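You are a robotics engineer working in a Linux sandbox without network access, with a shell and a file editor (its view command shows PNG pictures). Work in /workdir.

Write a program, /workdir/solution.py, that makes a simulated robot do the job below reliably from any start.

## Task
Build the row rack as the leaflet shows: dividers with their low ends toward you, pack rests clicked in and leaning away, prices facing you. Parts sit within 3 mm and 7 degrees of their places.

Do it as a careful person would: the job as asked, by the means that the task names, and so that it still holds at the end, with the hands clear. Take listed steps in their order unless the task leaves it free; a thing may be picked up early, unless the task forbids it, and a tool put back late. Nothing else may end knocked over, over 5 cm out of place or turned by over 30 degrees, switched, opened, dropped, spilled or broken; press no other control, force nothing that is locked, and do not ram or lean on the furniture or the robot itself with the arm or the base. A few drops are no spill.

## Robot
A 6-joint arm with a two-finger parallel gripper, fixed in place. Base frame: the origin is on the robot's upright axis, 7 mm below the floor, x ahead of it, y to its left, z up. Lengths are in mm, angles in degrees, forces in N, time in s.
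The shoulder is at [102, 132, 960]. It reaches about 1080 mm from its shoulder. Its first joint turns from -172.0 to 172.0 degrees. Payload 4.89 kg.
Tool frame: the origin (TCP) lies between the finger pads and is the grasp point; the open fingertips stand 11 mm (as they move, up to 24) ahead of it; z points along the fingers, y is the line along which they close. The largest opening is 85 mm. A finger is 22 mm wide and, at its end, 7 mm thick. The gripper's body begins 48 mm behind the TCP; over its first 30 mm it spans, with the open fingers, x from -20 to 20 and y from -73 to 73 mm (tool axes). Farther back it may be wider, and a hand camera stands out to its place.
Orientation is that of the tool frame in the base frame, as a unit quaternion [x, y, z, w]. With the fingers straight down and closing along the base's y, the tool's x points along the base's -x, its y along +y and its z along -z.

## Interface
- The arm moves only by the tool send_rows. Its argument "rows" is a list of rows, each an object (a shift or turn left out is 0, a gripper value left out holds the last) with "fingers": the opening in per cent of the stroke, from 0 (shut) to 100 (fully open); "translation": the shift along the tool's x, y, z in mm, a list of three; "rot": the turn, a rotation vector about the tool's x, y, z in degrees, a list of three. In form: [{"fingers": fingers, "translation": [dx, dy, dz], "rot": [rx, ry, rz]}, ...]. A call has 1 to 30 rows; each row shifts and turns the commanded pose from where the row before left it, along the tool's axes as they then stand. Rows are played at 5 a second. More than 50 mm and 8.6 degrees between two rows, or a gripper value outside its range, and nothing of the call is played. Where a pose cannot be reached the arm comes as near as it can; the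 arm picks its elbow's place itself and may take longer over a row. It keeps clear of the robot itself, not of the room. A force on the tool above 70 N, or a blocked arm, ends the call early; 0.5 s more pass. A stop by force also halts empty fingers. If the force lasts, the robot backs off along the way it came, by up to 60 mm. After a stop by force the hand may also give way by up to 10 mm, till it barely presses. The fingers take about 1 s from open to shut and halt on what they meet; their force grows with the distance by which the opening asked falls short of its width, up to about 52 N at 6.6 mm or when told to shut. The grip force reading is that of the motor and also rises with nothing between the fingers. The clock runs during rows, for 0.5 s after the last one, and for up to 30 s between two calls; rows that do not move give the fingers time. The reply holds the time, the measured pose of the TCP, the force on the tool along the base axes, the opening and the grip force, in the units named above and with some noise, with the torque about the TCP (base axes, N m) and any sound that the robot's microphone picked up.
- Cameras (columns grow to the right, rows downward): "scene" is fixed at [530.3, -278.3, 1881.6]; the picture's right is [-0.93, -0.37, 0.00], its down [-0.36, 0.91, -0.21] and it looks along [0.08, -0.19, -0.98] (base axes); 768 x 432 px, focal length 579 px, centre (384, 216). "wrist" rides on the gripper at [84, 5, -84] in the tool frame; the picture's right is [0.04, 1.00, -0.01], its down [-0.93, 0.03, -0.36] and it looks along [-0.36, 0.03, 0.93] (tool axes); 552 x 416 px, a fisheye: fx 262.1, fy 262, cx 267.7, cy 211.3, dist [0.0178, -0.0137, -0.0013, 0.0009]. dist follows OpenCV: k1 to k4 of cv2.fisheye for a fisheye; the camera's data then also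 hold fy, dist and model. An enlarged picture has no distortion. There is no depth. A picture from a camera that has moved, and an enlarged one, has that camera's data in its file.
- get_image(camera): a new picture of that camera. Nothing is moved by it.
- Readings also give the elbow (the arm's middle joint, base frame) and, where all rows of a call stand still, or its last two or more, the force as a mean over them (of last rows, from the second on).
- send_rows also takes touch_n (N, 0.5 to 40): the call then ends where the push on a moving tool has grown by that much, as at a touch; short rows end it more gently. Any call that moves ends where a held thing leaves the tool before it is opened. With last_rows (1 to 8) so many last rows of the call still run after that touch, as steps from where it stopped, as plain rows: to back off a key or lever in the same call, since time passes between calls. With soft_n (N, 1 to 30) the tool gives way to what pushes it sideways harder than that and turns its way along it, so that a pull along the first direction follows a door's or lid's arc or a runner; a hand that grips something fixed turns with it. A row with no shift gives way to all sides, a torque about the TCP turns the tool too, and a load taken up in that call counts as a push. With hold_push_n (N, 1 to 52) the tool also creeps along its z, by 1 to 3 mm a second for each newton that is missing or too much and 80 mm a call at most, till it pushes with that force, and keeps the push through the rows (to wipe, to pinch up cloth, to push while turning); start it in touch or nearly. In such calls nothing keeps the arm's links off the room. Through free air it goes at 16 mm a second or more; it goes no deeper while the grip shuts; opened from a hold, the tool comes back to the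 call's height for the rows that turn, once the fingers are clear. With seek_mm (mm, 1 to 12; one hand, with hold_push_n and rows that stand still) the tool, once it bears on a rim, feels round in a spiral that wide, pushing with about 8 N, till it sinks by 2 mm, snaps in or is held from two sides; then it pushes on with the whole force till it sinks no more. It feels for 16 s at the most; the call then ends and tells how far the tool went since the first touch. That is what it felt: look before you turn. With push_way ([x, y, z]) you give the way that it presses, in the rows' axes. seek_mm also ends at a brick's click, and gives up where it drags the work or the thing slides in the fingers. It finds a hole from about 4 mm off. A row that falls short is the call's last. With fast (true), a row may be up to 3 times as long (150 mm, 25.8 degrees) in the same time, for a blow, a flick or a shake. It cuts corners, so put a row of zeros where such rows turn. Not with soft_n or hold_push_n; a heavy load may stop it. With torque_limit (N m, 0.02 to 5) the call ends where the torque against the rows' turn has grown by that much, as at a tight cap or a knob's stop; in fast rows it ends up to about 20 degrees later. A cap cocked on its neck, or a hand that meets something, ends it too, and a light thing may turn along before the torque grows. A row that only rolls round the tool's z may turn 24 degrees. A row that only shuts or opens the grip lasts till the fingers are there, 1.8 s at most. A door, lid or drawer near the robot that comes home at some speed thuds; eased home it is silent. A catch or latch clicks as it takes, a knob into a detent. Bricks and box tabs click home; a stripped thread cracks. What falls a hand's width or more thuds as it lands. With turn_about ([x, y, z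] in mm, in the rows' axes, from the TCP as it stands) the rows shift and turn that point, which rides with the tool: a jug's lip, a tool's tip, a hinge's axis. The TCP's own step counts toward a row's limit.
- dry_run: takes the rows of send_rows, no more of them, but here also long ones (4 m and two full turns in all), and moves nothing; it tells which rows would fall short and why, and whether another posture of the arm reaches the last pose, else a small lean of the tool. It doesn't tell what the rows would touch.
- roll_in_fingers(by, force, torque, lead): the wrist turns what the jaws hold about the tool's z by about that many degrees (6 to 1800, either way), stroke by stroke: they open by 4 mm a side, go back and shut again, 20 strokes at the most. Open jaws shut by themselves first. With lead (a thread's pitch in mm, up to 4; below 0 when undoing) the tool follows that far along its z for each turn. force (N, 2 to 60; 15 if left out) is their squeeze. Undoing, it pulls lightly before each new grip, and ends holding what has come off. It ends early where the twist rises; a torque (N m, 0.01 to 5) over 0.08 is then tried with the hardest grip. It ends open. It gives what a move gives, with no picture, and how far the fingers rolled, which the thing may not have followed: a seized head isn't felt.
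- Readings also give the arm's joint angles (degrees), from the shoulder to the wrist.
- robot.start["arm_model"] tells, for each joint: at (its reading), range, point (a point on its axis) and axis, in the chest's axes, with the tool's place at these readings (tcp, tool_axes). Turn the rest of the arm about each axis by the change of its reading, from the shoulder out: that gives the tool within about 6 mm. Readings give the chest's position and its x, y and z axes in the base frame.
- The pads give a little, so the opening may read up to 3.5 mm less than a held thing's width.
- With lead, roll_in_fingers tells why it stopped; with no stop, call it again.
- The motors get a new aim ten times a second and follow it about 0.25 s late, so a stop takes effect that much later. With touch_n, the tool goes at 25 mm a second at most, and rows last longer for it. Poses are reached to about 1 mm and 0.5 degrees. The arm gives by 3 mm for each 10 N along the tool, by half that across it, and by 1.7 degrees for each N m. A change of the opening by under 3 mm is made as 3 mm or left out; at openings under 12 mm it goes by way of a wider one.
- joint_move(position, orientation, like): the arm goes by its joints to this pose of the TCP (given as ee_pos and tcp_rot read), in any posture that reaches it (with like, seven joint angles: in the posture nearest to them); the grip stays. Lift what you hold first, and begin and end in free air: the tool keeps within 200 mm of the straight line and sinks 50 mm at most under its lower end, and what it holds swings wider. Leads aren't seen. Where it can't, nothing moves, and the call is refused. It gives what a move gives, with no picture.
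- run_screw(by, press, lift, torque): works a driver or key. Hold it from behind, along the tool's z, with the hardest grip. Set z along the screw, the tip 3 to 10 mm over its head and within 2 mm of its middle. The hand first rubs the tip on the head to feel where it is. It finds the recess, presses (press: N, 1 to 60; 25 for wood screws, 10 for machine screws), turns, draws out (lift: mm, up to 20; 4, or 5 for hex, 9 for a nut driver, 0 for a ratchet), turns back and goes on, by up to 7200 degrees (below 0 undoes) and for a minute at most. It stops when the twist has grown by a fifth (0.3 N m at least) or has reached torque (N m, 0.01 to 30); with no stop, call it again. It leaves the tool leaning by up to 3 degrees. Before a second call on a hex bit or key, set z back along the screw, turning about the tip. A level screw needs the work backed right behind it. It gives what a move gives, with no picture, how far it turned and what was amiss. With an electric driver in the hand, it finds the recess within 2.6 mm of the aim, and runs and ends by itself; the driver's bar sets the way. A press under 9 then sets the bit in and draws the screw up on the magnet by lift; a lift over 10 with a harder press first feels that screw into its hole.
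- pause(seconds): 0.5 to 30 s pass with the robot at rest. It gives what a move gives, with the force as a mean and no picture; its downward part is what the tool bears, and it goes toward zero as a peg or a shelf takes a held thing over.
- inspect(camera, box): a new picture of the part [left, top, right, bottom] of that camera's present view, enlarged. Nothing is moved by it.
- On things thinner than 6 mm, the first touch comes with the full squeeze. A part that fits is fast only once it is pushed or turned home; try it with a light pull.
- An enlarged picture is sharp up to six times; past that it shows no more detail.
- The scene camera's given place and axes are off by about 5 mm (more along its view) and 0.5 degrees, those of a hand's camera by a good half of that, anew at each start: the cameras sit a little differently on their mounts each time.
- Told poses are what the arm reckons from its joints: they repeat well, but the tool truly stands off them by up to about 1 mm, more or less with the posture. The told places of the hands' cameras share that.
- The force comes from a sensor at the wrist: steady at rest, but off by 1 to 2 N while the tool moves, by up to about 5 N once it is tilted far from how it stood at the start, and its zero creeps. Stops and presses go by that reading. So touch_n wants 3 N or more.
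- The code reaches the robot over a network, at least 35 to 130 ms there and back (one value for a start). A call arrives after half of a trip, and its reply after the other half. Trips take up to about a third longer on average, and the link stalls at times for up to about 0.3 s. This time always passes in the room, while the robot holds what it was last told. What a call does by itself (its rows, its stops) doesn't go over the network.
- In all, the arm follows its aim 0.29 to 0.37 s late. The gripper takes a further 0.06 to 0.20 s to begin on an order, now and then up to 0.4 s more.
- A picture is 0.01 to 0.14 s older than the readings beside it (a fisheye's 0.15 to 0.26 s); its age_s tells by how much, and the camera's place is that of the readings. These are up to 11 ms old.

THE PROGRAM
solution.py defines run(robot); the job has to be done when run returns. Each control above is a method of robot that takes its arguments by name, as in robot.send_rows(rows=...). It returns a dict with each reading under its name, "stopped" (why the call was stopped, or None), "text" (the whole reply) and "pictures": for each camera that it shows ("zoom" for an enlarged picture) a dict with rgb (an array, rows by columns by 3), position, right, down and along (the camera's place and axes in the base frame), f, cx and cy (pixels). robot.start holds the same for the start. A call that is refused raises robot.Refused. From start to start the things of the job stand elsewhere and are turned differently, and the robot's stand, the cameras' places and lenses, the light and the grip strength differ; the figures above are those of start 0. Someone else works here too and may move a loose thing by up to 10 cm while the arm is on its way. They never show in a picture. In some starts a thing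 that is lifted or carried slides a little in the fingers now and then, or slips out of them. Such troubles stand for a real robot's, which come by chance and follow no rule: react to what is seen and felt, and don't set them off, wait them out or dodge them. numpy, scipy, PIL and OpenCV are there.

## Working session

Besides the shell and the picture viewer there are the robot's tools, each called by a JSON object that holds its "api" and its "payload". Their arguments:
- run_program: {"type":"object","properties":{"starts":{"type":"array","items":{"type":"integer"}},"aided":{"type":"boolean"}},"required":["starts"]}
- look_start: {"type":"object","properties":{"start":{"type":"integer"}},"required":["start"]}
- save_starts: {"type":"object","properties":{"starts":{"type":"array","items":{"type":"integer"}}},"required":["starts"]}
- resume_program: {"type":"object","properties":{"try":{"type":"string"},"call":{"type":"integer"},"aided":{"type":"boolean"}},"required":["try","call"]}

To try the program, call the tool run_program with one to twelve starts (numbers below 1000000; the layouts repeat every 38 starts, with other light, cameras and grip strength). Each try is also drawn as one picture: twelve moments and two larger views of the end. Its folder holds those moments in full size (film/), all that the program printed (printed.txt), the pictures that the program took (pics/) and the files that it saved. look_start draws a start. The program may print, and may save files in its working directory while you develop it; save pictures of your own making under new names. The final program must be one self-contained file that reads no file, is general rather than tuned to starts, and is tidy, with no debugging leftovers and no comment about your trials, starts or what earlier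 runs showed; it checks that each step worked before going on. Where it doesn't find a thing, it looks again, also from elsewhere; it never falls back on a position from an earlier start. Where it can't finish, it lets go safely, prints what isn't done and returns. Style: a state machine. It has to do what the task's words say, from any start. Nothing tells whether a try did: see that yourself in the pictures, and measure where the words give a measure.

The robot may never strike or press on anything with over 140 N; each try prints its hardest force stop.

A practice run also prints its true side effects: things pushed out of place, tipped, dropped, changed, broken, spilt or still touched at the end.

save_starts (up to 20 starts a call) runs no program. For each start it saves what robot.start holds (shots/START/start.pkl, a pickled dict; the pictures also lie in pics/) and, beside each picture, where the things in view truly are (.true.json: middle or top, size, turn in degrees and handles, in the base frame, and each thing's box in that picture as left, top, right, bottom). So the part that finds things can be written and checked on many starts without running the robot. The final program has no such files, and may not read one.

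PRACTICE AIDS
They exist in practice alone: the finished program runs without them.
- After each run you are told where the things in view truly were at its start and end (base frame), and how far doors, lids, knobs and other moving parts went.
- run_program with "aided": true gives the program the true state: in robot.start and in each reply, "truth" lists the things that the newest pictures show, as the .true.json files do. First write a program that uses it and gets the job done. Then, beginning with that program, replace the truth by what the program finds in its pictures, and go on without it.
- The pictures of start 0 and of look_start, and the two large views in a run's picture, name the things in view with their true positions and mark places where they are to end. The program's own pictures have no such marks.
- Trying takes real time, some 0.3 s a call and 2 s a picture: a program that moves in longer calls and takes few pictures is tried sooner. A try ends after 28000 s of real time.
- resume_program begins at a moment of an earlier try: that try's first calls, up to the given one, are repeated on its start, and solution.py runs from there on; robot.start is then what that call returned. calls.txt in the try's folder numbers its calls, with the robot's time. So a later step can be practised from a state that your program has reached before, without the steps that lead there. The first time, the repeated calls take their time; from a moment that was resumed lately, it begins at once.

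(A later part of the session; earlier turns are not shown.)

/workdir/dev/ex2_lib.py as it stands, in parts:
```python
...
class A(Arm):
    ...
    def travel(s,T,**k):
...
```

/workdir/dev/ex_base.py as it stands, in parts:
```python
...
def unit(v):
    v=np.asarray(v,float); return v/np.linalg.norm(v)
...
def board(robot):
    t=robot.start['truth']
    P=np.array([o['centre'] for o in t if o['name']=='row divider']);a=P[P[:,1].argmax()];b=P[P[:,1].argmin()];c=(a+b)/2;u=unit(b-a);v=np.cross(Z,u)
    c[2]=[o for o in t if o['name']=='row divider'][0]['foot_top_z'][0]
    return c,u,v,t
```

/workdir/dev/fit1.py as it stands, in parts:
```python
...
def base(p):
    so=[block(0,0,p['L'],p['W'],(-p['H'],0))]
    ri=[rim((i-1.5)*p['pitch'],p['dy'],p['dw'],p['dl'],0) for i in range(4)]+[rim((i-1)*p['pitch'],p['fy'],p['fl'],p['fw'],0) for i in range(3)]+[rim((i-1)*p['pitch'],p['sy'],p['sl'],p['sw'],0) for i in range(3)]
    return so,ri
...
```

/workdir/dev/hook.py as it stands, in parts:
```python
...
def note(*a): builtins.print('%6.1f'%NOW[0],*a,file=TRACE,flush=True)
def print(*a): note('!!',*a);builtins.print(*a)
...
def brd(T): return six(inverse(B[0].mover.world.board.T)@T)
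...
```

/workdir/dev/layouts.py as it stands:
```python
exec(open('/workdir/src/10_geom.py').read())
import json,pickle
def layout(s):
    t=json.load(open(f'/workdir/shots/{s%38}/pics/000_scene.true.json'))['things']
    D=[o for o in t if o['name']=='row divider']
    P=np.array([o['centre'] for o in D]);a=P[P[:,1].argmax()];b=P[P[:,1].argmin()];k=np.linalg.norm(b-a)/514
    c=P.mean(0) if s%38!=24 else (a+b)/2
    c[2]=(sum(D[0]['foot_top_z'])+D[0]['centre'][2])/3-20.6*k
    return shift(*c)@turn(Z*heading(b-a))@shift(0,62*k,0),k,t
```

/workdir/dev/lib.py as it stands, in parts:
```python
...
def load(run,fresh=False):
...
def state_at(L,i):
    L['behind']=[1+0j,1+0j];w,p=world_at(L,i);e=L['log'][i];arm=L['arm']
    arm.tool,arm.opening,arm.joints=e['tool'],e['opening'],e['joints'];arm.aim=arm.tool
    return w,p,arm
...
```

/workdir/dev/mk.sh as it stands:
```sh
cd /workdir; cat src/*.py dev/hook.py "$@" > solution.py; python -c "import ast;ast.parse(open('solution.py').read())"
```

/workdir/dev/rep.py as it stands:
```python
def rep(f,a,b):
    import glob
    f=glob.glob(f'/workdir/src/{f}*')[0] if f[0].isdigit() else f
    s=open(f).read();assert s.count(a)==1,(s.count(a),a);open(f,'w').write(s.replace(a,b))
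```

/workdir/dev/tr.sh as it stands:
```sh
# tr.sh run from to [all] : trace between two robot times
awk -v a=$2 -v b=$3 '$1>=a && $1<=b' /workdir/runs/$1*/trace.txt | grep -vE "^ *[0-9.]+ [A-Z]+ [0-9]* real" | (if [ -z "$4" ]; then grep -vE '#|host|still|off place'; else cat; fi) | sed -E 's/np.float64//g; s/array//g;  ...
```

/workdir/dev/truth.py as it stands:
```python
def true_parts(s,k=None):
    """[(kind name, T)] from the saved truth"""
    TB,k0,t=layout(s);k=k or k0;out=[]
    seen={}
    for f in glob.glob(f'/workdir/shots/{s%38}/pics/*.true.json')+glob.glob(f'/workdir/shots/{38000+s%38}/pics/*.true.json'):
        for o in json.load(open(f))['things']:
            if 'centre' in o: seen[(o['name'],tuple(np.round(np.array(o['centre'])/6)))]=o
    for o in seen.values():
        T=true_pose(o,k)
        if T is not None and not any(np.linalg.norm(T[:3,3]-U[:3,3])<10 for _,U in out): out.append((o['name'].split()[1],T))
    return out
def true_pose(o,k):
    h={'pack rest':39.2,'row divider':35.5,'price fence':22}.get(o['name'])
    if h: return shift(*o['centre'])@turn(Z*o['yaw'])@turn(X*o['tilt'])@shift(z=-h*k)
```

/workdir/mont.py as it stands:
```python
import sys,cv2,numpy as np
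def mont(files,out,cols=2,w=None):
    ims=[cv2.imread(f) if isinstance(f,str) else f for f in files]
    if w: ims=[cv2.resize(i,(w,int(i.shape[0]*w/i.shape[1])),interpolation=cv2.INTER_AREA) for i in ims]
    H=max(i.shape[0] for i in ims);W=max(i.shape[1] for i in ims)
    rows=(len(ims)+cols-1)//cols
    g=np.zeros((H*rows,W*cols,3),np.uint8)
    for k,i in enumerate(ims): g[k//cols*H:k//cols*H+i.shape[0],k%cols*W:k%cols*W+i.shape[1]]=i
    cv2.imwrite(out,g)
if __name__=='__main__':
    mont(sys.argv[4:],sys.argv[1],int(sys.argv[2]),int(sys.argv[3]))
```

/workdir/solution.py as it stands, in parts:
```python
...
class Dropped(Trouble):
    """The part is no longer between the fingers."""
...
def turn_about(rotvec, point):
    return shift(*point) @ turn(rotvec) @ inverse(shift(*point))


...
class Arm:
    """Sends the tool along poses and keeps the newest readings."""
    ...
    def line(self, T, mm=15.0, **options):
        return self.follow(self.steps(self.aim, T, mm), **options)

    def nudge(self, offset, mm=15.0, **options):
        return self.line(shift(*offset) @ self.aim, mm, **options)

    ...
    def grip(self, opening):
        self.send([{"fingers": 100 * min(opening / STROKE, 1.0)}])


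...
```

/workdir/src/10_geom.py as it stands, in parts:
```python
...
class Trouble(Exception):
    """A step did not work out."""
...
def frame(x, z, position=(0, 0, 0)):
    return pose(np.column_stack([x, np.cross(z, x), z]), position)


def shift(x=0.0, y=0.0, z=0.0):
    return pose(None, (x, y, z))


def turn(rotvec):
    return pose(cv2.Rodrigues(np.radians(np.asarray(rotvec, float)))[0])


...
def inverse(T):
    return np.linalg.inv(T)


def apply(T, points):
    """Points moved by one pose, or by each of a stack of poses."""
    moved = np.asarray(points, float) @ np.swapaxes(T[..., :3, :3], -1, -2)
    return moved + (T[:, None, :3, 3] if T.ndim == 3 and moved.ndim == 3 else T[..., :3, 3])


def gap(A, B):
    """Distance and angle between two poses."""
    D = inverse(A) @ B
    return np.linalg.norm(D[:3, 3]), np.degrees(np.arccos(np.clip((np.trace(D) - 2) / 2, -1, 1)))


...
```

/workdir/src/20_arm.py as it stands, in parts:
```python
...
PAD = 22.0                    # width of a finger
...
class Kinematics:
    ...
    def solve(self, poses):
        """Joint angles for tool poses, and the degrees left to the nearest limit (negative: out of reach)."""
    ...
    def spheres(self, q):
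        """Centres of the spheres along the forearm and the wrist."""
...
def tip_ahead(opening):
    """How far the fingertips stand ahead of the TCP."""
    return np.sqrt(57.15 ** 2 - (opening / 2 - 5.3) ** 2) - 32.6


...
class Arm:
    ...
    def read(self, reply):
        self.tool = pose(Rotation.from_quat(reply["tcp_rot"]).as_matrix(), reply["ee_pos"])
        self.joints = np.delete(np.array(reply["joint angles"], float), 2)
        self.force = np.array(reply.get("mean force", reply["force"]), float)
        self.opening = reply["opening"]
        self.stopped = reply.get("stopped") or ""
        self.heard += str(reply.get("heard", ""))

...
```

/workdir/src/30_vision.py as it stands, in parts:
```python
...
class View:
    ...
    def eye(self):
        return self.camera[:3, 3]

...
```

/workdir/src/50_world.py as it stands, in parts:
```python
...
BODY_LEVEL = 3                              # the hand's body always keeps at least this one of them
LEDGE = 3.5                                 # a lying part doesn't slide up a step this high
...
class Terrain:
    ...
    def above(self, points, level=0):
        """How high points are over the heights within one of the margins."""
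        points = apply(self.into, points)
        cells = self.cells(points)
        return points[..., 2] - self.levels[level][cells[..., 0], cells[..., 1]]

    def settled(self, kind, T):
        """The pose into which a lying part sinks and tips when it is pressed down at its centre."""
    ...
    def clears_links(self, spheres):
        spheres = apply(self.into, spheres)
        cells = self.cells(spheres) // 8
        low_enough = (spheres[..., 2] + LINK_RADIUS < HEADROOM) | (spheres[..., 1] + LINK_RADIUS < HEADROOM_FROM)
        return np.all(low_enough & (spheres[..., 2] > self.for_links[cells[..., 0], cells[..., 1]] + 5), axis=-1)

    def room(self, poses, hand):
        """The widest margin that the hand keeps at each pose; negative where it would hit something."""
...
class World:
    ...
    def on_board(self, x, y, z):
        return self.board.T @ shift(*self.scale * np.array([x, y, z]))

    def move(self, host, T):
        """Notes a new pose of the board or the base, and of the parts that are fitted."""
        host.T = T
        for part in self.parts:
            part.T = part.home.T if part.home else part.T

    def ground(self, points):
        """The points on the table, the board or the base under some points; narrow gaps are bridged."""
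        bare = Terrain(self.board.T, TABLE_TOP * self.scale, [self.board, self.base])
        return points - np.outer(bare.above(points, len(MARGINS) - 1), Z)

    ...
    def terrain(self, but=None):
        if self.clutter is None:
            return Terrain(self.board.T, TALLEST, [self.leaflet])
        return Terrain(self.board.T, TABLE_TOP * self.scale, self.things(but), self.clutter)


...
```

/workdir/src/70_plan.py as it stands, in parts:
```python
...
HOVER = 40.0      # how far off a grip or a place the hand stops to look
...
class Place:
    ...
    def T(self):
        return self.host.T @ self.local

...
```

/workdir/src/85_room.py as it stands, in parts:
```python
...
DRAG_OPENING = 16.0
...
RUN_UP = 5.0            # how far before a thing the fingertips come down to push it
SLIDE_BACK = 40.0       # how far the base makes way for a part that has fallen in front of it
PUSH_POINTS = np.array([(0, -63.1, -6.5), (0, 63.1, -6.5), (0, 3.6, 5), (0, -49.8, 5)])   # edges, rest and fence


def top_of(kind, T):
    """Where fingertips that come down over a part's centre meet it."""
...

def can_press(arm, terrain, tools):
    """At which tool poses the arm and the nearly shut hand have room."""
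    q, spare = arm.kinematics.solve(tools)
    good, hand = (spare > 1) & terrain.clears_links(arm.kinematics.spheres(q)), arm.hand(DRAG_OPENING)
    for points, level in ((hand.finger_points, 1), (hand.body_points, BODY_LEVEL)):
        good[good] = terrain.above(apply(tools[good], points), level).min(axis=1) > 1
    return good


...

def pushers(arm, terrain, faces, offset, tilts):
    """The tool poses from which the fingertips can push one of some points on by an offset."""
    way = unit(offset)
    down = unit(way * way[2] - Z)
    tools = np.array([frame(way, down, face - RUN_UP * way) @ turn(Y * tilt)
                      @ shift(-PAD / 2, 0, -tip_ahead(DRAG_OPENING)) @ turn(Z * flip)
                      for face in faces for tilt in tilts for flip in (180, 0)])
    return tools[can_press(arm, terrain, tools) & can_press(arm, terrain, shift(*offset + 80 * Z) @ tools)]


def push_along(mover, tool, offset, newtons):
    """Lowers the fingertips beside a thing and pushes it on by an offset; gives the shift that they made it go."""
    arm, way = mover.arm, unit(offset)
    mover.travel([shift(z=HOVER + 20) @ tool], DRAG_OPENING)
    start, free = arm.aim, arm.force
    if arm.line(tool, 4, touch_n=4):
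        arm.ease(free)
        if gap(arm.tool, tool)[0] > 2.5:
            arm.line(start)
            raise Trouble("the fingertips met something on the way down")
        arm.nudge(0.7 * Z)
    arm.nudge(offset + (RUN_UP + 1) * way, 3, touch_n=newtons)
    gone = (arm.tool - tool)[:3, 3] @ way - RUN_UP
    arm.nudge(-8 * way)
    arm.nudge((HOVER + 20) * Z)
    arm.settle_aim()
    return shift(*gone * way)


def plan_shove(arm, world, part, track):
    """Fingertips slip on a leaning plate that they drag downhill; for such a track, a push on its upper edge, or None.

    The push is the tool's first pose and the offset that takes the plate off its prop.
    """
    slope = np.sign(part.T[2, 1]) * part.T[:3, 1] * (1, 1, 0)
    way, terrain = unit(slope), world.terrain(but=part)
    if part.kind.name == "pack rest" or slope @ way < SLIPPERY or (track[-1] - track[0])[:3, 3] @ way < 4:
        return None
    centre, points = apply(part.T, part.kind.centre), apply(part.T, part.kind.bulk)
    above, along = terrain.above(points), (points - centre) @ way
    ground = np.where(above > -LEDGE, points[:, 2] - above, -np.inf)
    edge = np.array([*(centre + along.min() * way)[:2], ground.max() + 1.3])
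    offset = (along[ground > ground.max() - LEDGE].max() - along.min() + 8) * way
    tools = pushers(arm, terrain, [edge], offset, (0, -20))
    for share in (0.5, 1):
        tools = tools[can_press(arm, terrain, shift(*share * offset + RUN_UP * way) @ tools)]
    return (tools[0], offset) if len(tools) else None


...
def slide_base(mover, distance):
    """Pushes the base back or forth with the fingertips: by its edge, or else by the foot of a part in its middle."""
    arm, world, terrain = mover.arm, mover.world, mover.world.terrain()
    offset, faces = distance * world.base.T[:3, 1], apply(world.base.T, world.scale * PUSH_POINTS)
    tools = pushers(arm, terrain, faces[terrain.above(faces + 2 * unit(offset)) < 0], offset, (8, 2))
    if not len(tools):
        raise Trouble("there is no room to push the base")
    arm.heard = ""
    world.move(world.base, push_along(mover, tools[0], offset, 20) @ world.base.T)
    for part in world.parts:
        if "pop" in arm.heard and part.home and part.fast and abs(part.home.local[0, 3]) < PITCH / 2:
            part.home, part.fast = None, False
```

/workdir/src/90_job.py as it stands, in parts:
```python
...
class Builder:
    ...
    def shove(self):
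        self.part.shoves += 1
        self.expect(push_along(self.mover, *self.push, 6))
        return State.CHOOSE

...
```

```bash
cd /workdir && sed -n 130,180p src/40_kit.py; cat src/80_handle.py
```

```text
            if (by_edges or area >= 100) and hand.shape.distance(apply(inverse(grip), self.probes)).min() > 2:
                found.append((grip, scale * width, cost + 40 * ramp(area, 420, 60) ** 2, by_edges))
        old = (self.grips, self.widths, self.costs, self.by_edges)
        self.grips, self.widths, self.costs, self.by_edges = (np.concatenate(pair) for pair in zip(old, zip(*found)))


def rest_kind(scale, arm):
    """A wedge that leans toward +y, on a foot with a tenon under it."""
    wedge = [(x, y, z) for x in (-16.75, 16.75) for y, z in ((-11.8, 17.6), (11.8, 17.6), (14.8, 78.3), (6.9, 78.3))]
    tenon = np.vstack([block(0, 0, 19, 13.3, (1.9, 10)), block(0, 0, 17, 11.3, [0.4])])
    kind = Kind("pack rest", Shape([wedge, block(0, 0, 33.6, 29.8, (10, 17.6)), tenon], (), 2.0, scale), arm)
    front, back = unit((0, -0.94, 0.33)), unit((0, 1, 0.02))
    kind.lies_on(front, back, X, -X)
    kind.look_alikes.append(half_turn((0, 0.15, 1), (0, -2.5, 0)))
    for way in (front, back):
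        kind.add_grips(X, 33.6, way, [(0, 2.5, 38), (0, 4.5, 47)], (6.5, 4), 72)
        kind.add_grips(X, 33.6, way, [(0, 0, 16), (0, 1.5, 28)], (7, 3, 0, -3, -6), 56, 5)
    kind.add_grips(X, 33.6, -Z, [(0, 4, 55)], (13,), 40)
    for way in (X, -X):
        kind.add_grips(unit((0, 1, -0.16)), 20, way, [(0, 3.8, 46)], (10,), 64, 40)
    return kind


def divider_kind(scale, arm):
    """A plate whose low end is at -x."""
    outline = [(-47.6, 0, 0), (47.6, 0, 0), (47.6, 71, 7.5), (19, 71, 15), (-47.6, 33.8, 3.5)]
    kind = Kind("divider", plate_shape(outline, scale), arm)
    kind.lies_on(Y, -Y)
    kind.look_alikes += [turn(Z * 180), half_turn((1, 0, 0.26), (-47.6, 0, 15.8))]
    kind.add_grips(Y, PLATE, -Z, [(-8, 0, 42), (8, 0, 50), (28, 0, 56)], (11, 4), 56)
    kind.add_grips(Y, PLATE, Z, [(0, 0, 12), (28, 0, 12)], (9,), 48, 15)
    kind.add_grips(Y, PLATE, X, [(-36, 0, 13)], (10, 4), 56, 15)
    kind.add_grips(Y, PLATE, -X, [(36, 0, 13), (36, 0, 54)], (10, 4), 56, 15)
    for way in (Y, -Y):
        kind.add_grips(Z, 71, way, [(31, 0, 35.5)], (1.2,), 48, 40, True)
    return kind


def fence_kind(scale, arm):
    """A plate whose price is on the face at -y."""
    kind = Kind("fence", plate_shape([(-43.6, 0, 0), (43.6, 0, 0), (43.6, 44, 5), (-43.6, 44, 5)], scale), arm)
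    kind.lies_on(Y, -Y)
    kind.add_grips(Y, PLATE, -Z, [(0, 0, 33)], (10, 4), 48)
    kind.add_grips(Y, PLATE, -Z, [(-26, 0, 33), (26, 0, 33)], (10, 4), 56, 8)
    for side in (-1, 1):
        kind.add_grips(Y, PLATE, -side * X, [(32 * side, 0, 12), (32 * side, 0, 31)], (10, 4), 56, 15)
    for way in (Y, -Y):
        kind.add_grips(Z, 44, way, [(-27, 0, 22), (27, 0, 22)], (1.2,), 48, 40, True)
    return kind


# --------------------------------------------------------------------------- taking a part and putting it down

SEATED = 5.5      # a part is in its hole once the hand is this near to where that would have it
TOO_HEAVY = 4.0   # newtons: more than a part weighs, less than one end of the base
PROBES = np.array([(0, 0), (0, -0.9), (0, 0.9), (0.9, 0), (-0.9, 0), (0, 0)])   # aims to try after meeting the rim


def still_there(view, world, part):
    """Whether a picture shows a part where it was measured."""
    others = world.things(part)
    T = refine([view], part.shape, part.T, (1, 1, 1, 1, 1, 1), (2, 1.5, 1), others)
    return support([view], part.shape, T, others) > 0.58 and gap(T, part.T)[0] < 4


def squared_up(held, grip):
    """A part's pose in the tool frame once the closing fingers have centred it and laid it against the pads."""
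    off = held @ grip
    return shift(off[0, 3], 0, off[2, 3]) @ turn(Y * rotvec_of(off)[1]) @ inverse(grip)


def close_on(arm, kind, tool, grip):
    """From the hover over a part: goes down to it by feel and grips it."""
    out, width, flat, free = way_out(tool), kind.widths[grip], kind.by_edges[grip], arm.force
    reach = (tip_ahead(arm.opening) - tip_ahead(width)) * (tool[:3, 2] @ out)   # the tips sink as they close
    if arm.line(shift(*-out * (reach + 3) * flat) @ tool, 4, touch_n=6):
        arm.ease(free)
        arm.nudge(out * (reach - (2 if flat else 0.4)))
        if (arm.tool[:3, 3] - tool[:3, 3]) @ out > (2.5 if flat else 4):
            raise Trouble("the fingers met something on the way to the part")
    arm.grip(max(width - 12, 0))
    if abs(arm.opening - width) > np.clip(0.17 * width, 1.5, 3.5):
        raise Trouble("the fingers did not close on the part")


def lift(arm, free):
    """Lifts the held part and tells whether it came free; if it is stuck or brings the base along, puts it back."""
    start = arm.aim
    stuck = arm.nudge(18 * Z, touch_n=15) or (free - arm.force)[2] > TOO_HEAVY
    if stuck:
        arm.line(start, 3, touch_n=20)
    return not stuck


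def take(mover, part, tool, grip):
    """From the hover over a part: grips it and lifts it."""
    arm, free = mover.arm, mover.arm.force
    close_on(arm, part.kind, tool, grip)
    mover.load = Thing(part.shape, squared_up(inverse(arm.tool) @ part.T, part.kind.grips[grip]))
    part.T = None
    part.fast = not lift(arm, free)
    if part.fast:
        part.T, mover.load = arm.tool @ mover.load.T, None
        raise Trouble("the part is stuck")


def fit_load(view, mover, guesses, slide, swivel):
    """The best of some guesses at the held part's pose in the hand, made exact within the play that the pads leave."""
    tool, shape, closing = mover.arm.tool, mover.load.shape, np.abs(mover.load.T[1, :3])
    sigma = (*(0.2 + slide * (1 - closing)), *(0.2 + swivel * closing))
    fits = [refine([view], shape, tool @ held, sigma, (2, 1.5, 1, 0.7)) for held in guesses]
    return best_of(Match(support([view], shape, T, slack=0.5), inverse(tool) @ T) for T in fits)


def measure_load(view, mover, part, held):
    """Finds the held part's pose in the hand near a guess, in a picture from the present pose."""
    tool = mover.arm.tool
    poses = [tool @ turn(Y * angle) @ held for angle in range(-15, 16, 3)]
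    hits = search([view], part.shape, part.likeness, poses, disc(24, 1.5) @ tool[:3, [0, 2, 1]].T, 1.5, keep=4)
    return fit_load(view, mover, [held, *(inverse(tool) @ T for _, T in hits)], 3, 3)


def show_load(mover, eyes, part):
    """Holds the part's side up to the scene camera and measures how it sits in the fingers."""
    arm, world, eye = mover.arm, mover.world, eyes.scene_camera[:3, 3]
    poses = np.array([world.on_board(x, -230, z) @ turn(Z * yaw) @ frame(X, -Z) @ turn(X * lean) @ shift(z=-30)
                      for x, z, yaw in grid((-100, 50, 200), (60, 100, 150), range(0, 360, 15)) for lean in (-50, 50)])
    poses = poses[mover.airy(poses, arm.hand(arm.opening), world.terrain())]
    q, spare = arm.kinematics.solve(poses)
    sight = unit(eye - poses[:, :3, 3])
    links = np.linalg.norm(np.cross(arm.kinematics.spheres(q) - eye, sight[:, None]), axis=2).min(axis=1)
    cost = np.abs(q - arm.joints).max(axis=1) + 60 * ramp(spare, 8, 0) + 0.5 * poses[:, 2, 3]
    cost += 600 * ramp(np.abs(dot(sight, poses[:, :3, 1])), 0.8, 0.5) + 600 * ramp(links, 140, 60)
    mover.travel(poses[np.argsort(cost)[:6]])
    corners = apply(arm.tool @ mover.load.T, part.shape.corners)
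    view = eyes.zoom("scene", corners, 25)
    from_afar, *twins = (measure_load(view, mover, part, held) for held in mover.load.T @ part.kind.look_alikes)
    if best_of(twins).score > from_afar.score + 0.15:
        from_afar = best_of(twins)
    if from_afar.score < 0.4:
        raise Trouble("it can't be seen how the part sits in the fingers")
    guesses = [shift(x) @ from_afar.T for x in (0, -1.5, 1.5)]   # the scene camera's own place is not exact
    mover.load.T = fit_load(eyes.zoom("wrist", corners, 25), mover, guesses, 1.5, 0).T


def bring_over(mover, eyes, part, place):
    """Carries the part over a place and checks from there where the hole is and how the part sits in the fingers."""
    arm, load = mover.arm, mover.load
    mover.travel([shift(*place.up * (place.depth + 25)) @ place.T @ inverse(load.T)])
    if place.depth:
        view = eyes.zoom("wrist", apply(place.T, part.shape.corners), 50)
        if not track_host([view], mover, place.host, 12):
            find_hosts(mover, eyes)
            raise Trouble("the place has been moved")
    if part.kind.name == "pack rest":
        held = measure_load(eyes.zoom("wrist", apply(arm.tool @ load.T, part.shape.corners), 15), mover, part, load.T)
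        if held.score > SEEN and max(gap(held.T, load.T)) > 3:
            show_load(mover, eyes, part)
            mover.travel([shift(*place.up * (place.depth + 25)) @ place.T @ inverse(load.T)])


def lower(mover, place):
    """Lowers the part onto its place, feeling for the hole if it meets the rim; tells whether it got there."""
    arm, seated = mover.arm, place.T @ inverse(mover.load.T)

    def height():
        return (arm.tool[:3, 3] - seated[:3, 3]) @ place.up

    links = arm.kinematics.spheres(arm.kinematics.solve(seated[None])[0])
    if links[..., 2].min() - LINK_RADIUS < mover.world.on_board(0, 0, TABLE_TOP)[2, 3]:
        raise Trouble("as the part sits in the fingers, the wrist would meet the table")
    arm.line(shift(*place.up * (place.depth + 22)) @ seated)
    if not place.depth:
        arm.line(shift(*-6 * place.up) @ seated, 2.5, touch_n=4)
        return height() < 15
    rim_at = place.depth
    for aside in PROBES @ place.host.T[:3, :2].T:
        if not arm.line(shift(*aside + place.up * (rim_at + 4)) @ seated, 4, settle=0, touch_n=8):
            arm.line(shift(*aside - 6 * place.up) @ seated, 2.5, touch_n=6)
        rim_at = max(height(), place.depth)
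        if not -1.5 < height() - place.depth < 4:
            break
    if SEATED < height() < place.depth + 4:
        arm.push(-place.up, 9, seek_mm=3)
    return -SEATED < height() < SEATED


def click_in(arm, place, free):
    """Presses a pack rest till it snaps in; tells whether it did, by the sound or else by a light pull."""
    for newtons in (20, 30, 40, 50):
        if "snap" not in arm.heard:
            arm.push(-place.up, newtons)
    arm.ease(free)
    if "snap" in arm.heard or arm.nudge(5 * place.up, 0.7, touch_n=5):
        return True
    arm.nudge(-7 * place.up, 2, touch_n=6)
    return False


def let_go(mover, part):
    """Opens the fingers and draws them clear of the part."""
    arm = mover.arm
    if mover.load:
        part.T, mover.load = arm.tool @ mover.load.T, None
    arm.grip(arm.opening + CLEARANCE)
    arm.nudge(HOVER * way_out(arm.tool), 10)
    arm.settle_aim()


def set_aside(mover, part, attitude):
    """Puts the held part down on a free spot of the table, with the tool tilted as in a given pose."""
    arm, world, terrain = mover.arm, mover.world, mover.world.terrain()
    spots = [world.on_board(x, -260, TABLE_TOP)[:3, 3] for x in (100, 0, 200, -100, 300)]
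    spots.sort(key=lambda spot: terrain.above(spot + disc(70, 5)).min() < -3)
    mover.travel([shift(*spot + 110 * Z) @ turn(Z * yaw) @ pose(attitude[:3, :3])
                  for spot in spots for yaw in (0, -45, 45, -90, 90)])
    arm.nudge(-110 * Z, 4, touch_n=4)
    let_go(mover, part)
```

```bash
cd /workdir && for r in 228001 228005; do echo == $r; n=$(grep -n "SHOVE" runs/052_start$r/trace.txt | head -1 | cut -d: -f1); sed -n "$((n-7)),$((n+14))p" runs/052_start$r/trace.txt | sed -E 's/np.float64//g; s/array//g; s/vs guess.*//; s/ +/ /g' | cut -c1-150; done; grep -c SHOVE runs/052*/trace.txt; ls runs/052_start228001; cat runs/052_start228001/printed.txt | head
```

```text
== 228001
 306.3 CHOOSE 7 real 1109
 306.3 LOCATE 7 real 1109
 317.3 match 0.83 [81, 82, 83] [120.5 -99.7 -15.9 0.7 -99.9 149.3] 
 317.3 JUDGE 7 real 1123
 317.3 price True
 317.3 PLAN 7 real 1123
 317.3 drag (4, ([ 120.5, -120.7, 26.2]), ([ 120.5, -105.7, 11.1]), (-0.0)) 19.3s
 317.3 SHOVE 7 real 1143
 340.0 #254 18 {'touch_n': 4} F [0.2 0.2 0.7] o 15.6 
 342.6 #255 9 {'touch_n': 6} F [-0.2 0.1 0.1] o 15.6 
 346.2 CHOOSE 7 real 1159
 346.2 LOCATE 7 real 1159
 356.2 match 0.04 [84, 85, 86] [ 124. -79.2 -8.8 3.4 -120.5 130.4] 
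 356.2 SEARCH 7 real 1170
 381.6 match 0.88 [87, 90, 93] [ 31.2 -119.7 -15. -91.3 0.7 -0.2] 
 381.6 match 0.88 [87, 90, 93] [ 31.2 -119.7 -15. 1. 128.5 125.7] 
 381.6 match 0.90 [87, 90, 93] [ 31.7 -74.9 -16. -0.5 -125.5 128.1] 
 381.6 match 0.90 [87, 90, 93] [ 31.7 -74.9 -16. 88.8 -0.3 -0.7] 
 381.6 match 0.75 [87, 90, 93] [ 21.1 -118.6 -16.8 -90.6 -0. -3.3] 
 381.6 match 0.74 [87, 90, 93] [ 22.7 -73.8 -17.2 89.5 -3.6 -0.1] 
 381.6 match 0.70 [87, 90, 93] [ 41.6 -74.6 -16.6 -0.2 -124.8 128.7] 
 381.6 match 0.70 [87, 90, 93] [ 21. -118.9 -16.1 0.3 127.2 124.7] 
== 228005
 452.6 match 0.63 [96, 99, 102] [101.5 -95.8 -15.4 78.8 -0.4 0.1] 
 452.6 match 0.00 [96, 99, 102] [ 258.3 -113.1 82.5 -35.1 -161.9 -55.9] 
 489.9 match 0.97 [105, 106, 107] [ 108.5 -96.6 -15.3 0.2 96.1 -152.1] 
 489.9 JUDGE 7 real 1824
 489.9 price False
 489.9 PLAN 7 real 1825
 489.9 drag (17, ([ 108.5, -116.4, 27.6]), ([ 123.5, -111.4, 26. ]), (72.0)) 116.8s
 489.9 SHOVE 7 real 1942
 522.9 #332 18 {'touch_n': 4} F [-0.1 -0.5 0.7] o 16.3 
 525.6 #333 10 {'touch_n': 6} F [-0.5 -0. 0.2] o 16.3 
 529.0 CHOOSE 7 real 1962
 529.0 LOCATE 7 real 1962
 538.9 match 0.43 [108, 109, 110] [ 93.4 -65.8 -15.1 92.6 7. -1.5] 
 538.9 SEARCH 7 real 1979
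 563.6 match 0.95 [111, 114, 117] [ 33.8 -108.7 -14.8 1.9 127.6 125.6] 
 563.6 match 0.95 [111, 114, 117] [ 33.8 -108.7 -14.8 -90.9 1.3 -1. ] 
 563.6 match 0.97 [111, 114, 117] [ 34.9 -66.3 -15.3 88.8 -1.3 -1.3] 
 563.6 match 0.97 [111, 114, 117] [ 34.9 -66.3 -15.3 -1.8 -125.1 127.8] 
 563.6 match 0.64 [111, 114, 117] [ 22. -108.3 -15.5 0.8 126.8 125. ] 
 563.6 match 0.92 [111, 114, 117] [ 33.7 -109. -14.3 -91.2 1.3 -1.3] 
 563.6 match 0.64 [111, 114, 117] [ 19.9 -65.8 -15.6 88.7 -1.6 -0.8] 
 563.6 match 0.64 [111, 114, 117] [ 19.1 -65.7 -15.8 -2.2 -125.9 128. ] 
runs/052_start152014/trace.txt:0
runs/052_start152016/trace.txt:0
runs/052_start152027/trace.txt:0
runs/052_start152032/trace.txt:0
runs/052_start228000/trace.txt:0
runs/052_start228001/trace.txt:1
runs/052_start228002/trace.txt:0
runs/052_start228003/trace.txt:0
runs/052_start228004/trace.txt:0
runs/052_start228005/trace.txt:1
runs/052_start228008/trace.txt:0
runs/052_start228010/trace.txt:1
calls.txt
film.png
log.pkl
printed.txt
solution.py
trace.txt
PUT: dropped on purpose
PUT: dropped on purpose
PUT: dropped on purpose
Not fitted: pack rest, pack rest, pack rest, divider, divider, divider, divider, fence
```

```bash
cd /workdir && sed -n 248,262p runs/052_start228001/calls.txt | cut -c1-260; n=$(grep -n "SHOVE" runs/052_start228010/trace.txt | head -1 | cut -d: -f1); sed -n "$((n-7)),$((n+8))p" runs/052_start228010/trace.txt | sed -E 's/np.float64//g; s/array//g; s/vs guess.*//; s/ +/ /g' | cut -c1-150; sh dev/tr.sh 052_start228001 200 310 | grep -v "match 0.[0-7]" | head -30
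```

```text
248 313.9 s inspect
249 314.1 s dry_run
250 317.3 s send_rows
251 317.4 s inspect
252 329.1 s dry_run
253 335.6 s send_rows
254 340.0 s send_rows
255 342.6 s send_rows
256 344.0 s send_rows
257 346.2 s send_rows
258 346.4 s dry_run
259 348.2 s send_rows
260 348.3 s inspect
261 348.5 s dry_run
262 352.3 s send_rows
 485.3 match 0.02 [101, 104, 107] [-146.9 120.9 -21.7 12.7 54.7 144.6] 
 485.3 match 0.49 [101, 104, 107] [-172.5 -126.9 11.9 3.3 158.6 71.8] 
 523.5 match 0.90 [110, 111, 112] [-120.9 -94.6 -16.7 1.1 -99.9 149.4] 
 523.5 JUDGE 8 real 1535
 523.5 price True
 523.5 PLAN 8 real 1536
 523.5 drag (3, ([-120.8, -115.2, 26. ]), ([-120.7, -105.2, 11.4]), (-0.0)) 38.0s
 523.5 SHOVE 8 real 1574
 545.6 #382 18 {'touch_n': 4} F [-0.3 -0.1 0.4] o 16.4 
 548.1 #383 9 {'touch_n': 6} F [-0.2 0.3 0.1] o 16.4 
 551.6 CHOOSE 8 real 1590
 551.6 LOCATE 8 real 1590
 560.9 match 0.95 [113, 114, 115] [-120.8 -89.2 -16.3 -0.4 125.2 -129. ] 
 560.9 JUDGE 8 real 1600
 560.9 price True
 560.9 PLAN 8 real 1600
 200.7 DROP at [ 121.8 -108.8 14.9 0.4 -22.4 178.2]
 202.5 !! PUT: dropped on purpose
 237.8 match 0.82 [66, 69, 72] [ 122.1 -143.6 -14.5 -0.2 -127.9 -125.3] 
 237.8 match 0.83 [66, 69, 72] [ 120.3 -99. -15.2 1.2 -122.6 131.7] 
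 237.8 match 0.81 [66, 69, 72] [ 121.6 -143.5 -9.2 -0.2 -134.6 -117.2] 
 237.8 match 0.81 [66, 69, 72] [ 122. -143.7 -13.9 -91.8 0.1 1.3] 
 237.8 match 0.81 [66, 69, 72] [ 121.6 -143.5 -9.2 -97.9 0.1 1.7] 
 237.8 match 0.82 [66, 69, 72] [120.7 -99.1 -15.2 85. 0.9 -0.1] 
 278.1 price True
```

```bash
cd /workdir && sh dev/tr.sh 052_start228005 300 2000 | grep -v "match 0.[0-8]" | awk '{k=$1" "$2; if(k!=l)print; l=k}' | head -70
```

```text
 341.8 match 0.93 [81, 84, 87] [ 110.9 -131.5 1.1 -0.1 149.4 99.6] 
 378.9 match 0.95 [90, 91, 92] [111.5 -92.2 -16. 66.9 -0.8 0.2] 
 378.9 price False
 378.9 drag (14, ([ 111.3, -112.3, 25.9]), ([ 111.3, -112.3, 26. ]), (-78.0)) 85.1s
 489.9 match 0.97 [105, 106, 107] [ 108.5 -96.6 -15.3 0.2 96.1 -152.1] 
 489.9 price False
 489.9 drag (17, ([ 108.5, -116.4, 27.6]), ([ 123.5, -111.4, 26. ]), (72.0)) 116.8s
 563.6 match 0.95 [111, 114, 117] [ 33.8 -108.7 -14.8 1.9 127.6 125.6] 
 597.8 match 0.94 [120, 121, 122] [ 35.3 -66.5 -15.2 -2.6 -125.2 127.4] 
 597.8 price False
 597.8 drag (23, ([ 34.5, -88.3, 11.7]), ([139.5, -88.3, 11.7]), (6.0)) 43.6s
 642.1 match 0.92 [123, 124, 125] [138.1 -65.4 -14.7 91.7 0.1 -1.5] 
 642.1 price False
 642.1 plan 52 grip 484 w 43 cost 80 tilt 8 -> stop [ 125. -292. -23.] tilt 8 14.7s
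 642.1 drag None 35.3s
 675.9 took [ 0.5 0. -1.2 0. -0.2 0. ]
 685.4 lower True [ 0.2 0.3 0.2 0. 0.1 -0. ]
 698.4 price False
 698.4 plan 5 grip 475 w 43 cost 80 tilt 32 -> stop [ 137. -139. 29.] tilt 58 5.2s
 716.6 took [-0.4 0. -0.5 0. -0. 0. ]
 730.4 lower True [ 0.3 0.3 -0.1 0.4 0.3 0.3]
 745.0 match 0.92 [132, 133, 134] [ 137.9 -140.4 29.1 0.9 -90.1 -0.1] 
 745.0 price True
 745.0 plan 6 grip 24 w 4 cost 0 tilt 42 -> home [-98. -50. -10.] tilt 48 2.3s
 761.5 took [-1.1 0. -0.4 0. -0. 0. ]
 773.5 lower True [ 0.6 -0.4 -1. -0. -0. 0. ]
 784.9 match 0.95 [137, 138, 139] [-98.2 -50.4 -10.1 0.2 0.2 0.1] 
 784.9 price True
 794.4 match 0.94 [140, 141, 142] [ 7.2 -159. -17. 0.3 -0. 5.3] 
 794.4 price True
 794.4 plan 0 grip 12 w 4 cost 0 tilt 0 -> home [ 0. -50. -10.] tilt 0 4.3s
 805.8 took [-0.1 0. -0.6 0. -0.2 0. ]
 812.2 DROP at [ 7.1 -84.1 12.6 14.1 -0.5 5.4]
 813.9 !! PUT: dropped on purpose
 853.9 match 0.96 [150, 153, 156] [ 4.4 -80.2 -15.6 87.4 -0.9 -0.3] 
 892.2 match 0.90 [159, 160, 161] [ 4.5 -80.5 -15.8 88. -1. -0.2] 
 892.2 price False
 892.2 drag (31, ([ 4.2, -102.4, 11.8]), ([139.2, -87.4, 11.7]), (0.0)) 14.2s
 939.9 match 0.96 [162, 163, 164] [138.5 -65.1 -15.4 89.6 -0. -1. ] 
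 939.9 price False
 939.9 plan 52 grip 484 w 43 cost 80 tilt 8 -> stop [-167. -292. -23.] tilt 8 3.7s
 939.9 drag None 18.6s
 972.5 took [ 0. 0. -0.9 0. 0.1 0. ]
 982.1 lower True [ 0.3 0. 0.2 0. -0.1 -0.1]
 993.4 price False
 993.4 plan 2 grip 460 w 43 cost 80 tilt 16 -> stop [ -21. -139. 29.] tilt 74 4.3s
1008.4 took [ 0.1 0. -1.1 0. -0.1 0. ]
1033.0 lower True [ 0.2 -0.4 -0.1 0.2 -0.2 -0.1]
1047.8 price True
1047.8 plan 6 grip 0 w 4 cost 0 tilt 42 -> home [ 0. -50. -10.] tilt 48 1.8s
1061.6 took [-0.4 0. -0.8 0. 0. 0. ]
1073.3 lower True [ 0.5 0.9 -0.5 0.2 0. -0. ]
1085.5 match 0.96 [176, 177, 178] [ 0.8 -50.6 -10.2 0.7 0.1 0.3] 
1085.5 price True
1094.9 match 0.94 [179, 180, 181] [-115.7 -139.3 -14.2 0.5 -0. 0.1] 
1094.9 price True
1094.9 plan 0 grip 12 w 4 cost 0 tilt 0 -> home [ 98. -50. -10.] tilt 0 1.0s
1111.4 took [ 0.1 0. 0.3 0. -0.1 0. ]
1117.8 DROP at [-116.3 -90.2 14.6 -0.2 22.6 -178.3]
1119.5 !! PUT: dropped on purpose
1151.3 match 0.96 [186, 189, 192] [-114.3 -129.9 -14.9 0.9 126.4 127.6] 
1187.4 match 0.91 [195, 196, 197] [-114.3 -129.8 -15.6 1.2 125.8 128.4] 
1187.4 price True
1187.4 drag None 20.6s
1187.4 !! PLAN: there is no way to take the fence home
1211.4 match 0.97 [198, 199, 200] [-114. -87.2 -15. -0.3 -127.4 125.9] 
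1211.4 price True
1211.4 drag None 33.5s
1211.4 !! PLAN: there is no way to take the fence home
1233.3 match 0.94 [201, 202, 203] [-114. -87.3 -13.9 -0.6 -129.1 124.4] 
```

```bash
cd /workdir && cp -r src dev/src052 && cat > /tmp/e.py <<'EOF'
exec(open('dev/rep.py').read())
rep('85','''PUSH_POINTS = np.array([(0, -63.1, -6.5), (0, 63.1, -6.5), (0, 3.6, 5), (0, -49.8, 5)])   # edges, rest and fence
''','''PUSH_POINTS = np.array([(0, -63.1, -6.5), (0, 63.1, -6.5), (0, 3.6, 5), (0, -49.8, 5)])   # edges, rest and fence

Push = collections.namedtuple("Push", "tool opening offset")
''')
rep('85','''def can_press(arm, terrain, tools):
    """At which tool poses the arm and the nearly shut hand have room."""
    q, spare = arm.kinematics.solve(tools)
    good, hand = (spare > 1) & terrain.clears_links(arm.kinematics.spheres(q)), arm.hand(DRAG_OPENING)
''','''def can_press(arm, terrain, tools, opening=DRAG_OPENING):
    """At which tool poses the arm and the hand have room."""
    q, spare = arm.kinematics.solve(tools)
    good, hand = (spare > 1) & terrain.clears_links(arm.kinematics.spheres(q)), arm.hand(opening)
''')
s=open('src/85_room.py').read()
a=s.index('def pushers(');b=s.index('    start, free = arm.aim, arm.force')
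s=s[:a]+'''def both_fingers(tilt):
    """The opening and the tool's pose with which the fingertips' sides push along x at the origin."""
    return DRAG_OPENING, turn(Y * tilt) @ shift(-PAD / 2, 0, -tip_ahead(DRAG_OPENING))


def one_finger(opening):
    """The same for the back of one finger, which fits a narrower gap."""
    return opening, shift(-opening / 2 - 6, 0, -tip_ahead(opening)) @ turn(Z * 90)


def pushes(arm, terrain, faces, offset, styles):
    """The ways in which the fingers can come down beside one of some points and push it on by an offset."""
    way = unit(offset)
    for face, (opening, pusher), flip in itertools.product(faces, styles, (180, 0)):
        tool = frame(way, unit(way * way[2] - Z), face - RUN_UP * way) @ pusher @ turn(Z * flip)
        if can_press(arm, terrain, np.array([tool, shift(*offset + 80 * Z) @ tool]), opening).all():
            yield Push(tool, opening, offset)


def push_along(mover, push, newtons):
    """Lowers the fingertips beside a thing and pushes it on; gives the shift that they made it go."""
    arm, (tool, opening, offset), way = mover.arm, push, unit(push.offset)
    mover.travel([shift(z=HOVER + 20) @ tool], opening)
'''+s[b:]
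a=s.index('    """Fingertips slip on a leaning');b=s.index('    slope = np.sign')
s=s[:a]+'''    """Fingertips slip on a plate that they drag downhill; for such a track, a push off its prop, or else None."""
'''+s[b:]
open('src/85_room.py','w').write(s)
rep('85','''    edge = np.array([*(centre + along.min() * way)[:2], ground.max() + 1.3])
    offset = (along[ground > ground.max() - LEDGE].max() - along.min() + 8) * way
    tools = pushers(arm, terrain, [edge], offset, (0, -20))
    for share in (0.5, 1):
        tools = tools[can_press(arm, terrain, shift(*share * offset + RUN_UP * way) @ tools)]
    return (tools[0], offset) if len(tools) else None
''','''    in_line = np.abs((points - centre) @ np.cross(Z, way)) < 18
    edge = np.array([*(centre + along[in_line].min() * way)[:2], ground.max() + 1.3])
    offset = (along[ground > ground.max() - LEDGE].max() - along.min() + 8) * way
    stroke = np.array([shift(*share * offset + RUN_UP * way) for share in (0, 0.5, 1)])
    styles = [both_fingers(0), both_fingers(-20), one_finger(60), one_finger(80)]
    return next((push for push in pushes(arm, terrain, [edge], offset, styles)
                 if can_press(arm, terrain, stroke @ push.tool, push.opening).all()), None)
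''')
rep('85','''    tools = pushers(arm, terrain, faces[terrain.above(faces + 2 * unit(offset)) < 0], offset, (8, 2))
    if not len(tools):
        raise Trouble("there is no room to push the base")
    arm.heard = ""
    world.move(world.base, push_along(mover, tools[0], offset, 20) @ world.base.T)
''','''    faces = faces[terrain.above(faces + 2 * unit(offset)) < 0]
    push = next(pushes(arm, terrain, faces, offset, [both_fingers(8), both_fingers(2)]), None)
    if not push:
        raise Trouble("there is no room to push the base")
    arm.heard = ""
    world.move(world.base, push_along(mover, push, 20) @ world.base.T)
''')
rep('90','push_along(self.mover, *self.push, 6)','push_along(self.mover, self.push, 6)')
EOF
python /tmp/e.py; cat > /tmp/t1.py <<'EOF'
exec(open('/workdir/dev/lib.py').read())
for run,i in (('052_start228004',116),('052_start228001',100),('052_start228008',100)):
  L=load(run)
  w,p,arm=state_at(L,i)
  B=inverse(w.board.T)
  print(run,w.scale,apply(B,arm.kinematics.origin))
  ter=w.terrain(but=p)
  for x in (-120,0,116):
    out=[]
    for y,yaw in ((-207,0),(-210,2.5),(-213,0),(-218,0),(-222,0),(-220,20)):
      p.T=w.on_board(x,y,0)@turn(Z*yaw)@turn(X*-90)
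      for _ in range(4): p.T=ter.settled(p.kind,p.T)
      track=np.array([np.eye(4),shift(*-20*w.board.T[:3,1])])
      r=plan_shove(arm,w,p,track)
      out.append('%.0f/%.2f:%s'%(apply(B@p.T,p.shape.corners).max(0)[1],np.hypot(*p.T[:2,1]),r and '%d,%.0f'%(r.opening,np.linalg.norm(r.offset))))
    print(x,out)
EOF
python /tmp/t1.py
```

```text
052_start228004 0.9955467570679712 [ 211.39 -627.41  185.78]
-120 ['-163/0.34:None', '-164/0.29:None', '-168/0.26:60,18', '-173/0.23:60,14', '-177/0.22:60,12', '-165/0.17:60,24']
0 ['-163/0.34:None', '-164/0.29:None', '-168/0.26:60,18', '-173/0.23:60,14', '-177/0.22:60,12', '-165/0.17:60,24']
116 ['-163/0.34:None', '-164/0.29:None', '-168/0.26:60,18', '-173/0.23:60,14', '-177/0.22:60,12', '-165/0.17:60,24']
052_start228001 1.0195744989780176 [ 189.68 -634.69  189.27]
-120 ['-167/0.34:None', '-168/0.29:None', '-173/0.26:None', '-178/0.23:None', '-182/0.22:None', '-169/0.17:None']
0 ['-167/0.34:None', '-168/0.29:None', '-173/0.26:60,18', '-178/0.23:60,14', '-182/0.22:60,11', '-169/0.17:60,25']
116 ['-167/0.34:None', '-168/0.29:None', '-173/0.26:60,18', '-178/0.23:60,14', '-182/0.22:60,11', '-169/0.17:60,25']
052_start228008 0.9908685004896827 [ 188.21 -656.04  197.58]
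-120 ['-162/0.34:None', '-163/0.29:None', '-168/0.29:None', '-173/0.23:None', '-176/0.23:None', '-164/0.17:None']
0 ['-162/0.34:None', '-163/0.29:None', '-168/0.29:60,21', '-173/0.23:60,14', '-176/0.23:60,13', '-164/0.17:60,25']
116 ['-162/0.34:None', '-163/0.29:None', '-168/0.29:None', '-173/0.23:None', '-176/0.23:None', '-164/0.17:None']
```

```bash
cd /workdir && cat > /tmp/t2.py <<'EOF'
exec(open('/workdir/dev/lib.py').read())
_c=can_press
def can_press(arm,terrain,tools,opening=16):
    hand=arm.hand(opening);q,spare=arm.kinematics.solve(tools)
    P=apply(tools,hand.finger_points);a=terrain.above(P,1);Q=apply(tools,hand.body_points);b=terrain.above(Q,BODY_LEVEL)
    print(opening,spare,terrain.clears_links(arm.kinematics.spheres(q)),a.min(1),b.min(1),hand.body_points[b[0].argmin()])
    return _c(arm,terrain,tools,opening)
for run,i in (('052_start228008',100),):
  L=load(run)
  w,p,arm=state_at(L,i)
  B=inverse(w.board.T)
  ter=w.terrain(but=p)
  for x in (116,):
    for y,yaw in ((-218,0),):
      p.T=w.on_board(x,y,0)@turn(Z*yaw)@turn(X*-90)
      for _ in range(4): p.T=ter.settled(p.kind,p.T)
      track=np.array([np.eye(4),shift(*-20*w.board.T[:3,1])])
      r=plan_shove(arm,w,p,track)
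EOF
python /tmp/t2.py
```

```text
16.0 [-0.15  0.07] [ True  True] [-41.78  38.24] [-4.78 75.21] [  0.   -13.   -12.51]
16.0 [33.89 34.67] [ True  True] [-41.78  38.24] [-4.78 75.21] [  0.    13.   -12.51]
16.0 [1.02 1.34] [ True  True] [-39.87  45.76] [ 1.19 83.45] [ 13.   -13.   -12.51]
16.0 [19.5  19.22] [ True  True] [-39.87  45.76] [ 1.19 83.45] [-13.    13.   -12.51]
60 [37.9  38.33] [ True  True] [-41.74  81.34] [ -4.76 105.14] [-19.5   35.   -18.06]
60 [37.9  38.33] [ True  True] [-41.74  81.34] [ -4.76 105.14] [ 19.5  -35.   -18.06]
80 [39.46 39.64] [ True  True] [-41.74  81.34] [-4.76 96.28] [-19.5   45.   -24.19]
80 [39.46 39.64] [ True  True] [-41.74  81.34] [-4.76 96.28] [ 19.5  -45.   -24.19]
```

```bash
cd /workdir && sed -i 's|shift(-opening / 2 - 6, 0|shift(-opening / 2 - 5, 0|' src/85_room.py && python /tmp/t1.py | head -4 && cat > dev/fencetest2.py <<'EOF'

_ts=take_stock
def take_stock(views,world,raised):
    _ts(views,world,raised)
    keep=7+int(np.sum(B[0].eyes.lenses['scene']['rgb']))%3
    for i,p in enumerate(world.parts):
        if i!=keep: p.tries=99
RNG=[None];DROPPED=collections.Counter()
_follow=Arm.follow
def _f(self,poses,opening=None,settle=2,**o):
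    b=B[0]
    if RNG[0] is None: RNG[0]=np.random.default_rng(int(np.sum(b.eyes.lenses['scene']['rgb'])))
    if TAG[0]=='put' and settle==3 and b.mover.load and DROPPED[id(b.part)]<1:
        DROPPED[id(b.part)]+=1;r=RNG[0];b.part.tries=18
        at=brd(self.tool@b.mover.load.T);y=r.choice([-172,-180,-185,-190])*b.world.scale
        self.nudge(10*Z);self.nudge((y-at[1])*b.world.board.T[:3,1])
        self.line(turn_about((14 if y>-183 else -14)*b.world.board.T[:3,0],self.aim[:3,3])@self.aim)
        self.grip(self.opening+30);note('DROP at',brd(self.tool@b.mover.load.T));self.nudge(40*Z)
        raise Dropped('dropped on purpose')
    return _follow(self,poses,opening,settle,**o)
Arm.follow=_f
EOF
sh dev/mk.sh dev/fencetest2.py; awk 'length>120{print FILENAME": "FNR}' src/*.py; python -c "import ast;ast.parse(open('solution.py').read())"; grep -h DROP runs/052*/trace.txt | awk '$6<-160 || $5<-160'
```

```text
052_start228004 0.9955467570679712 [ 211.39 -627.41  185.78]
-120 ['-163/0.34:None', '-164/0.29:None', '-168/0.26:60,18', '-173/0.23:60,14', '-177/0.22:60,12', '-165/0.17:80,24']
0 ['-163/0.34:None', '-164/0.29:None', '-168/0.26:60,18', '-173/0.23:60,14', '-177/0.22:60,12', '-165/0.17:80,24']
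116 ['-163/0.34:None', '-164/0.29:None', '-168/0.26:60,18', '-173/0.23:60,14', '-177/0.22:60,12', '-165/0.17:80,24']
 479.6 DROP at [ 119.9 -163.    14.6   -0.    21.4 -178.6]
 582.5 DROP at [-122.3 -163.3   11.2    2.5   20.3 -163.6]
 497.6 DROP at [ 121.8 -190.2   14.5    0.3   21.8  178.4]
 473.6 DROP at [ 120.1 -200.9   15.4    0.   -22.  -178.6]
 206.3 DROP at [   0.4 -198.7   14.7    0.    21.8  178.6]
2561.2 DROP at [ 124.4 -177.    11.9    0.7   22.  -176.5]
```

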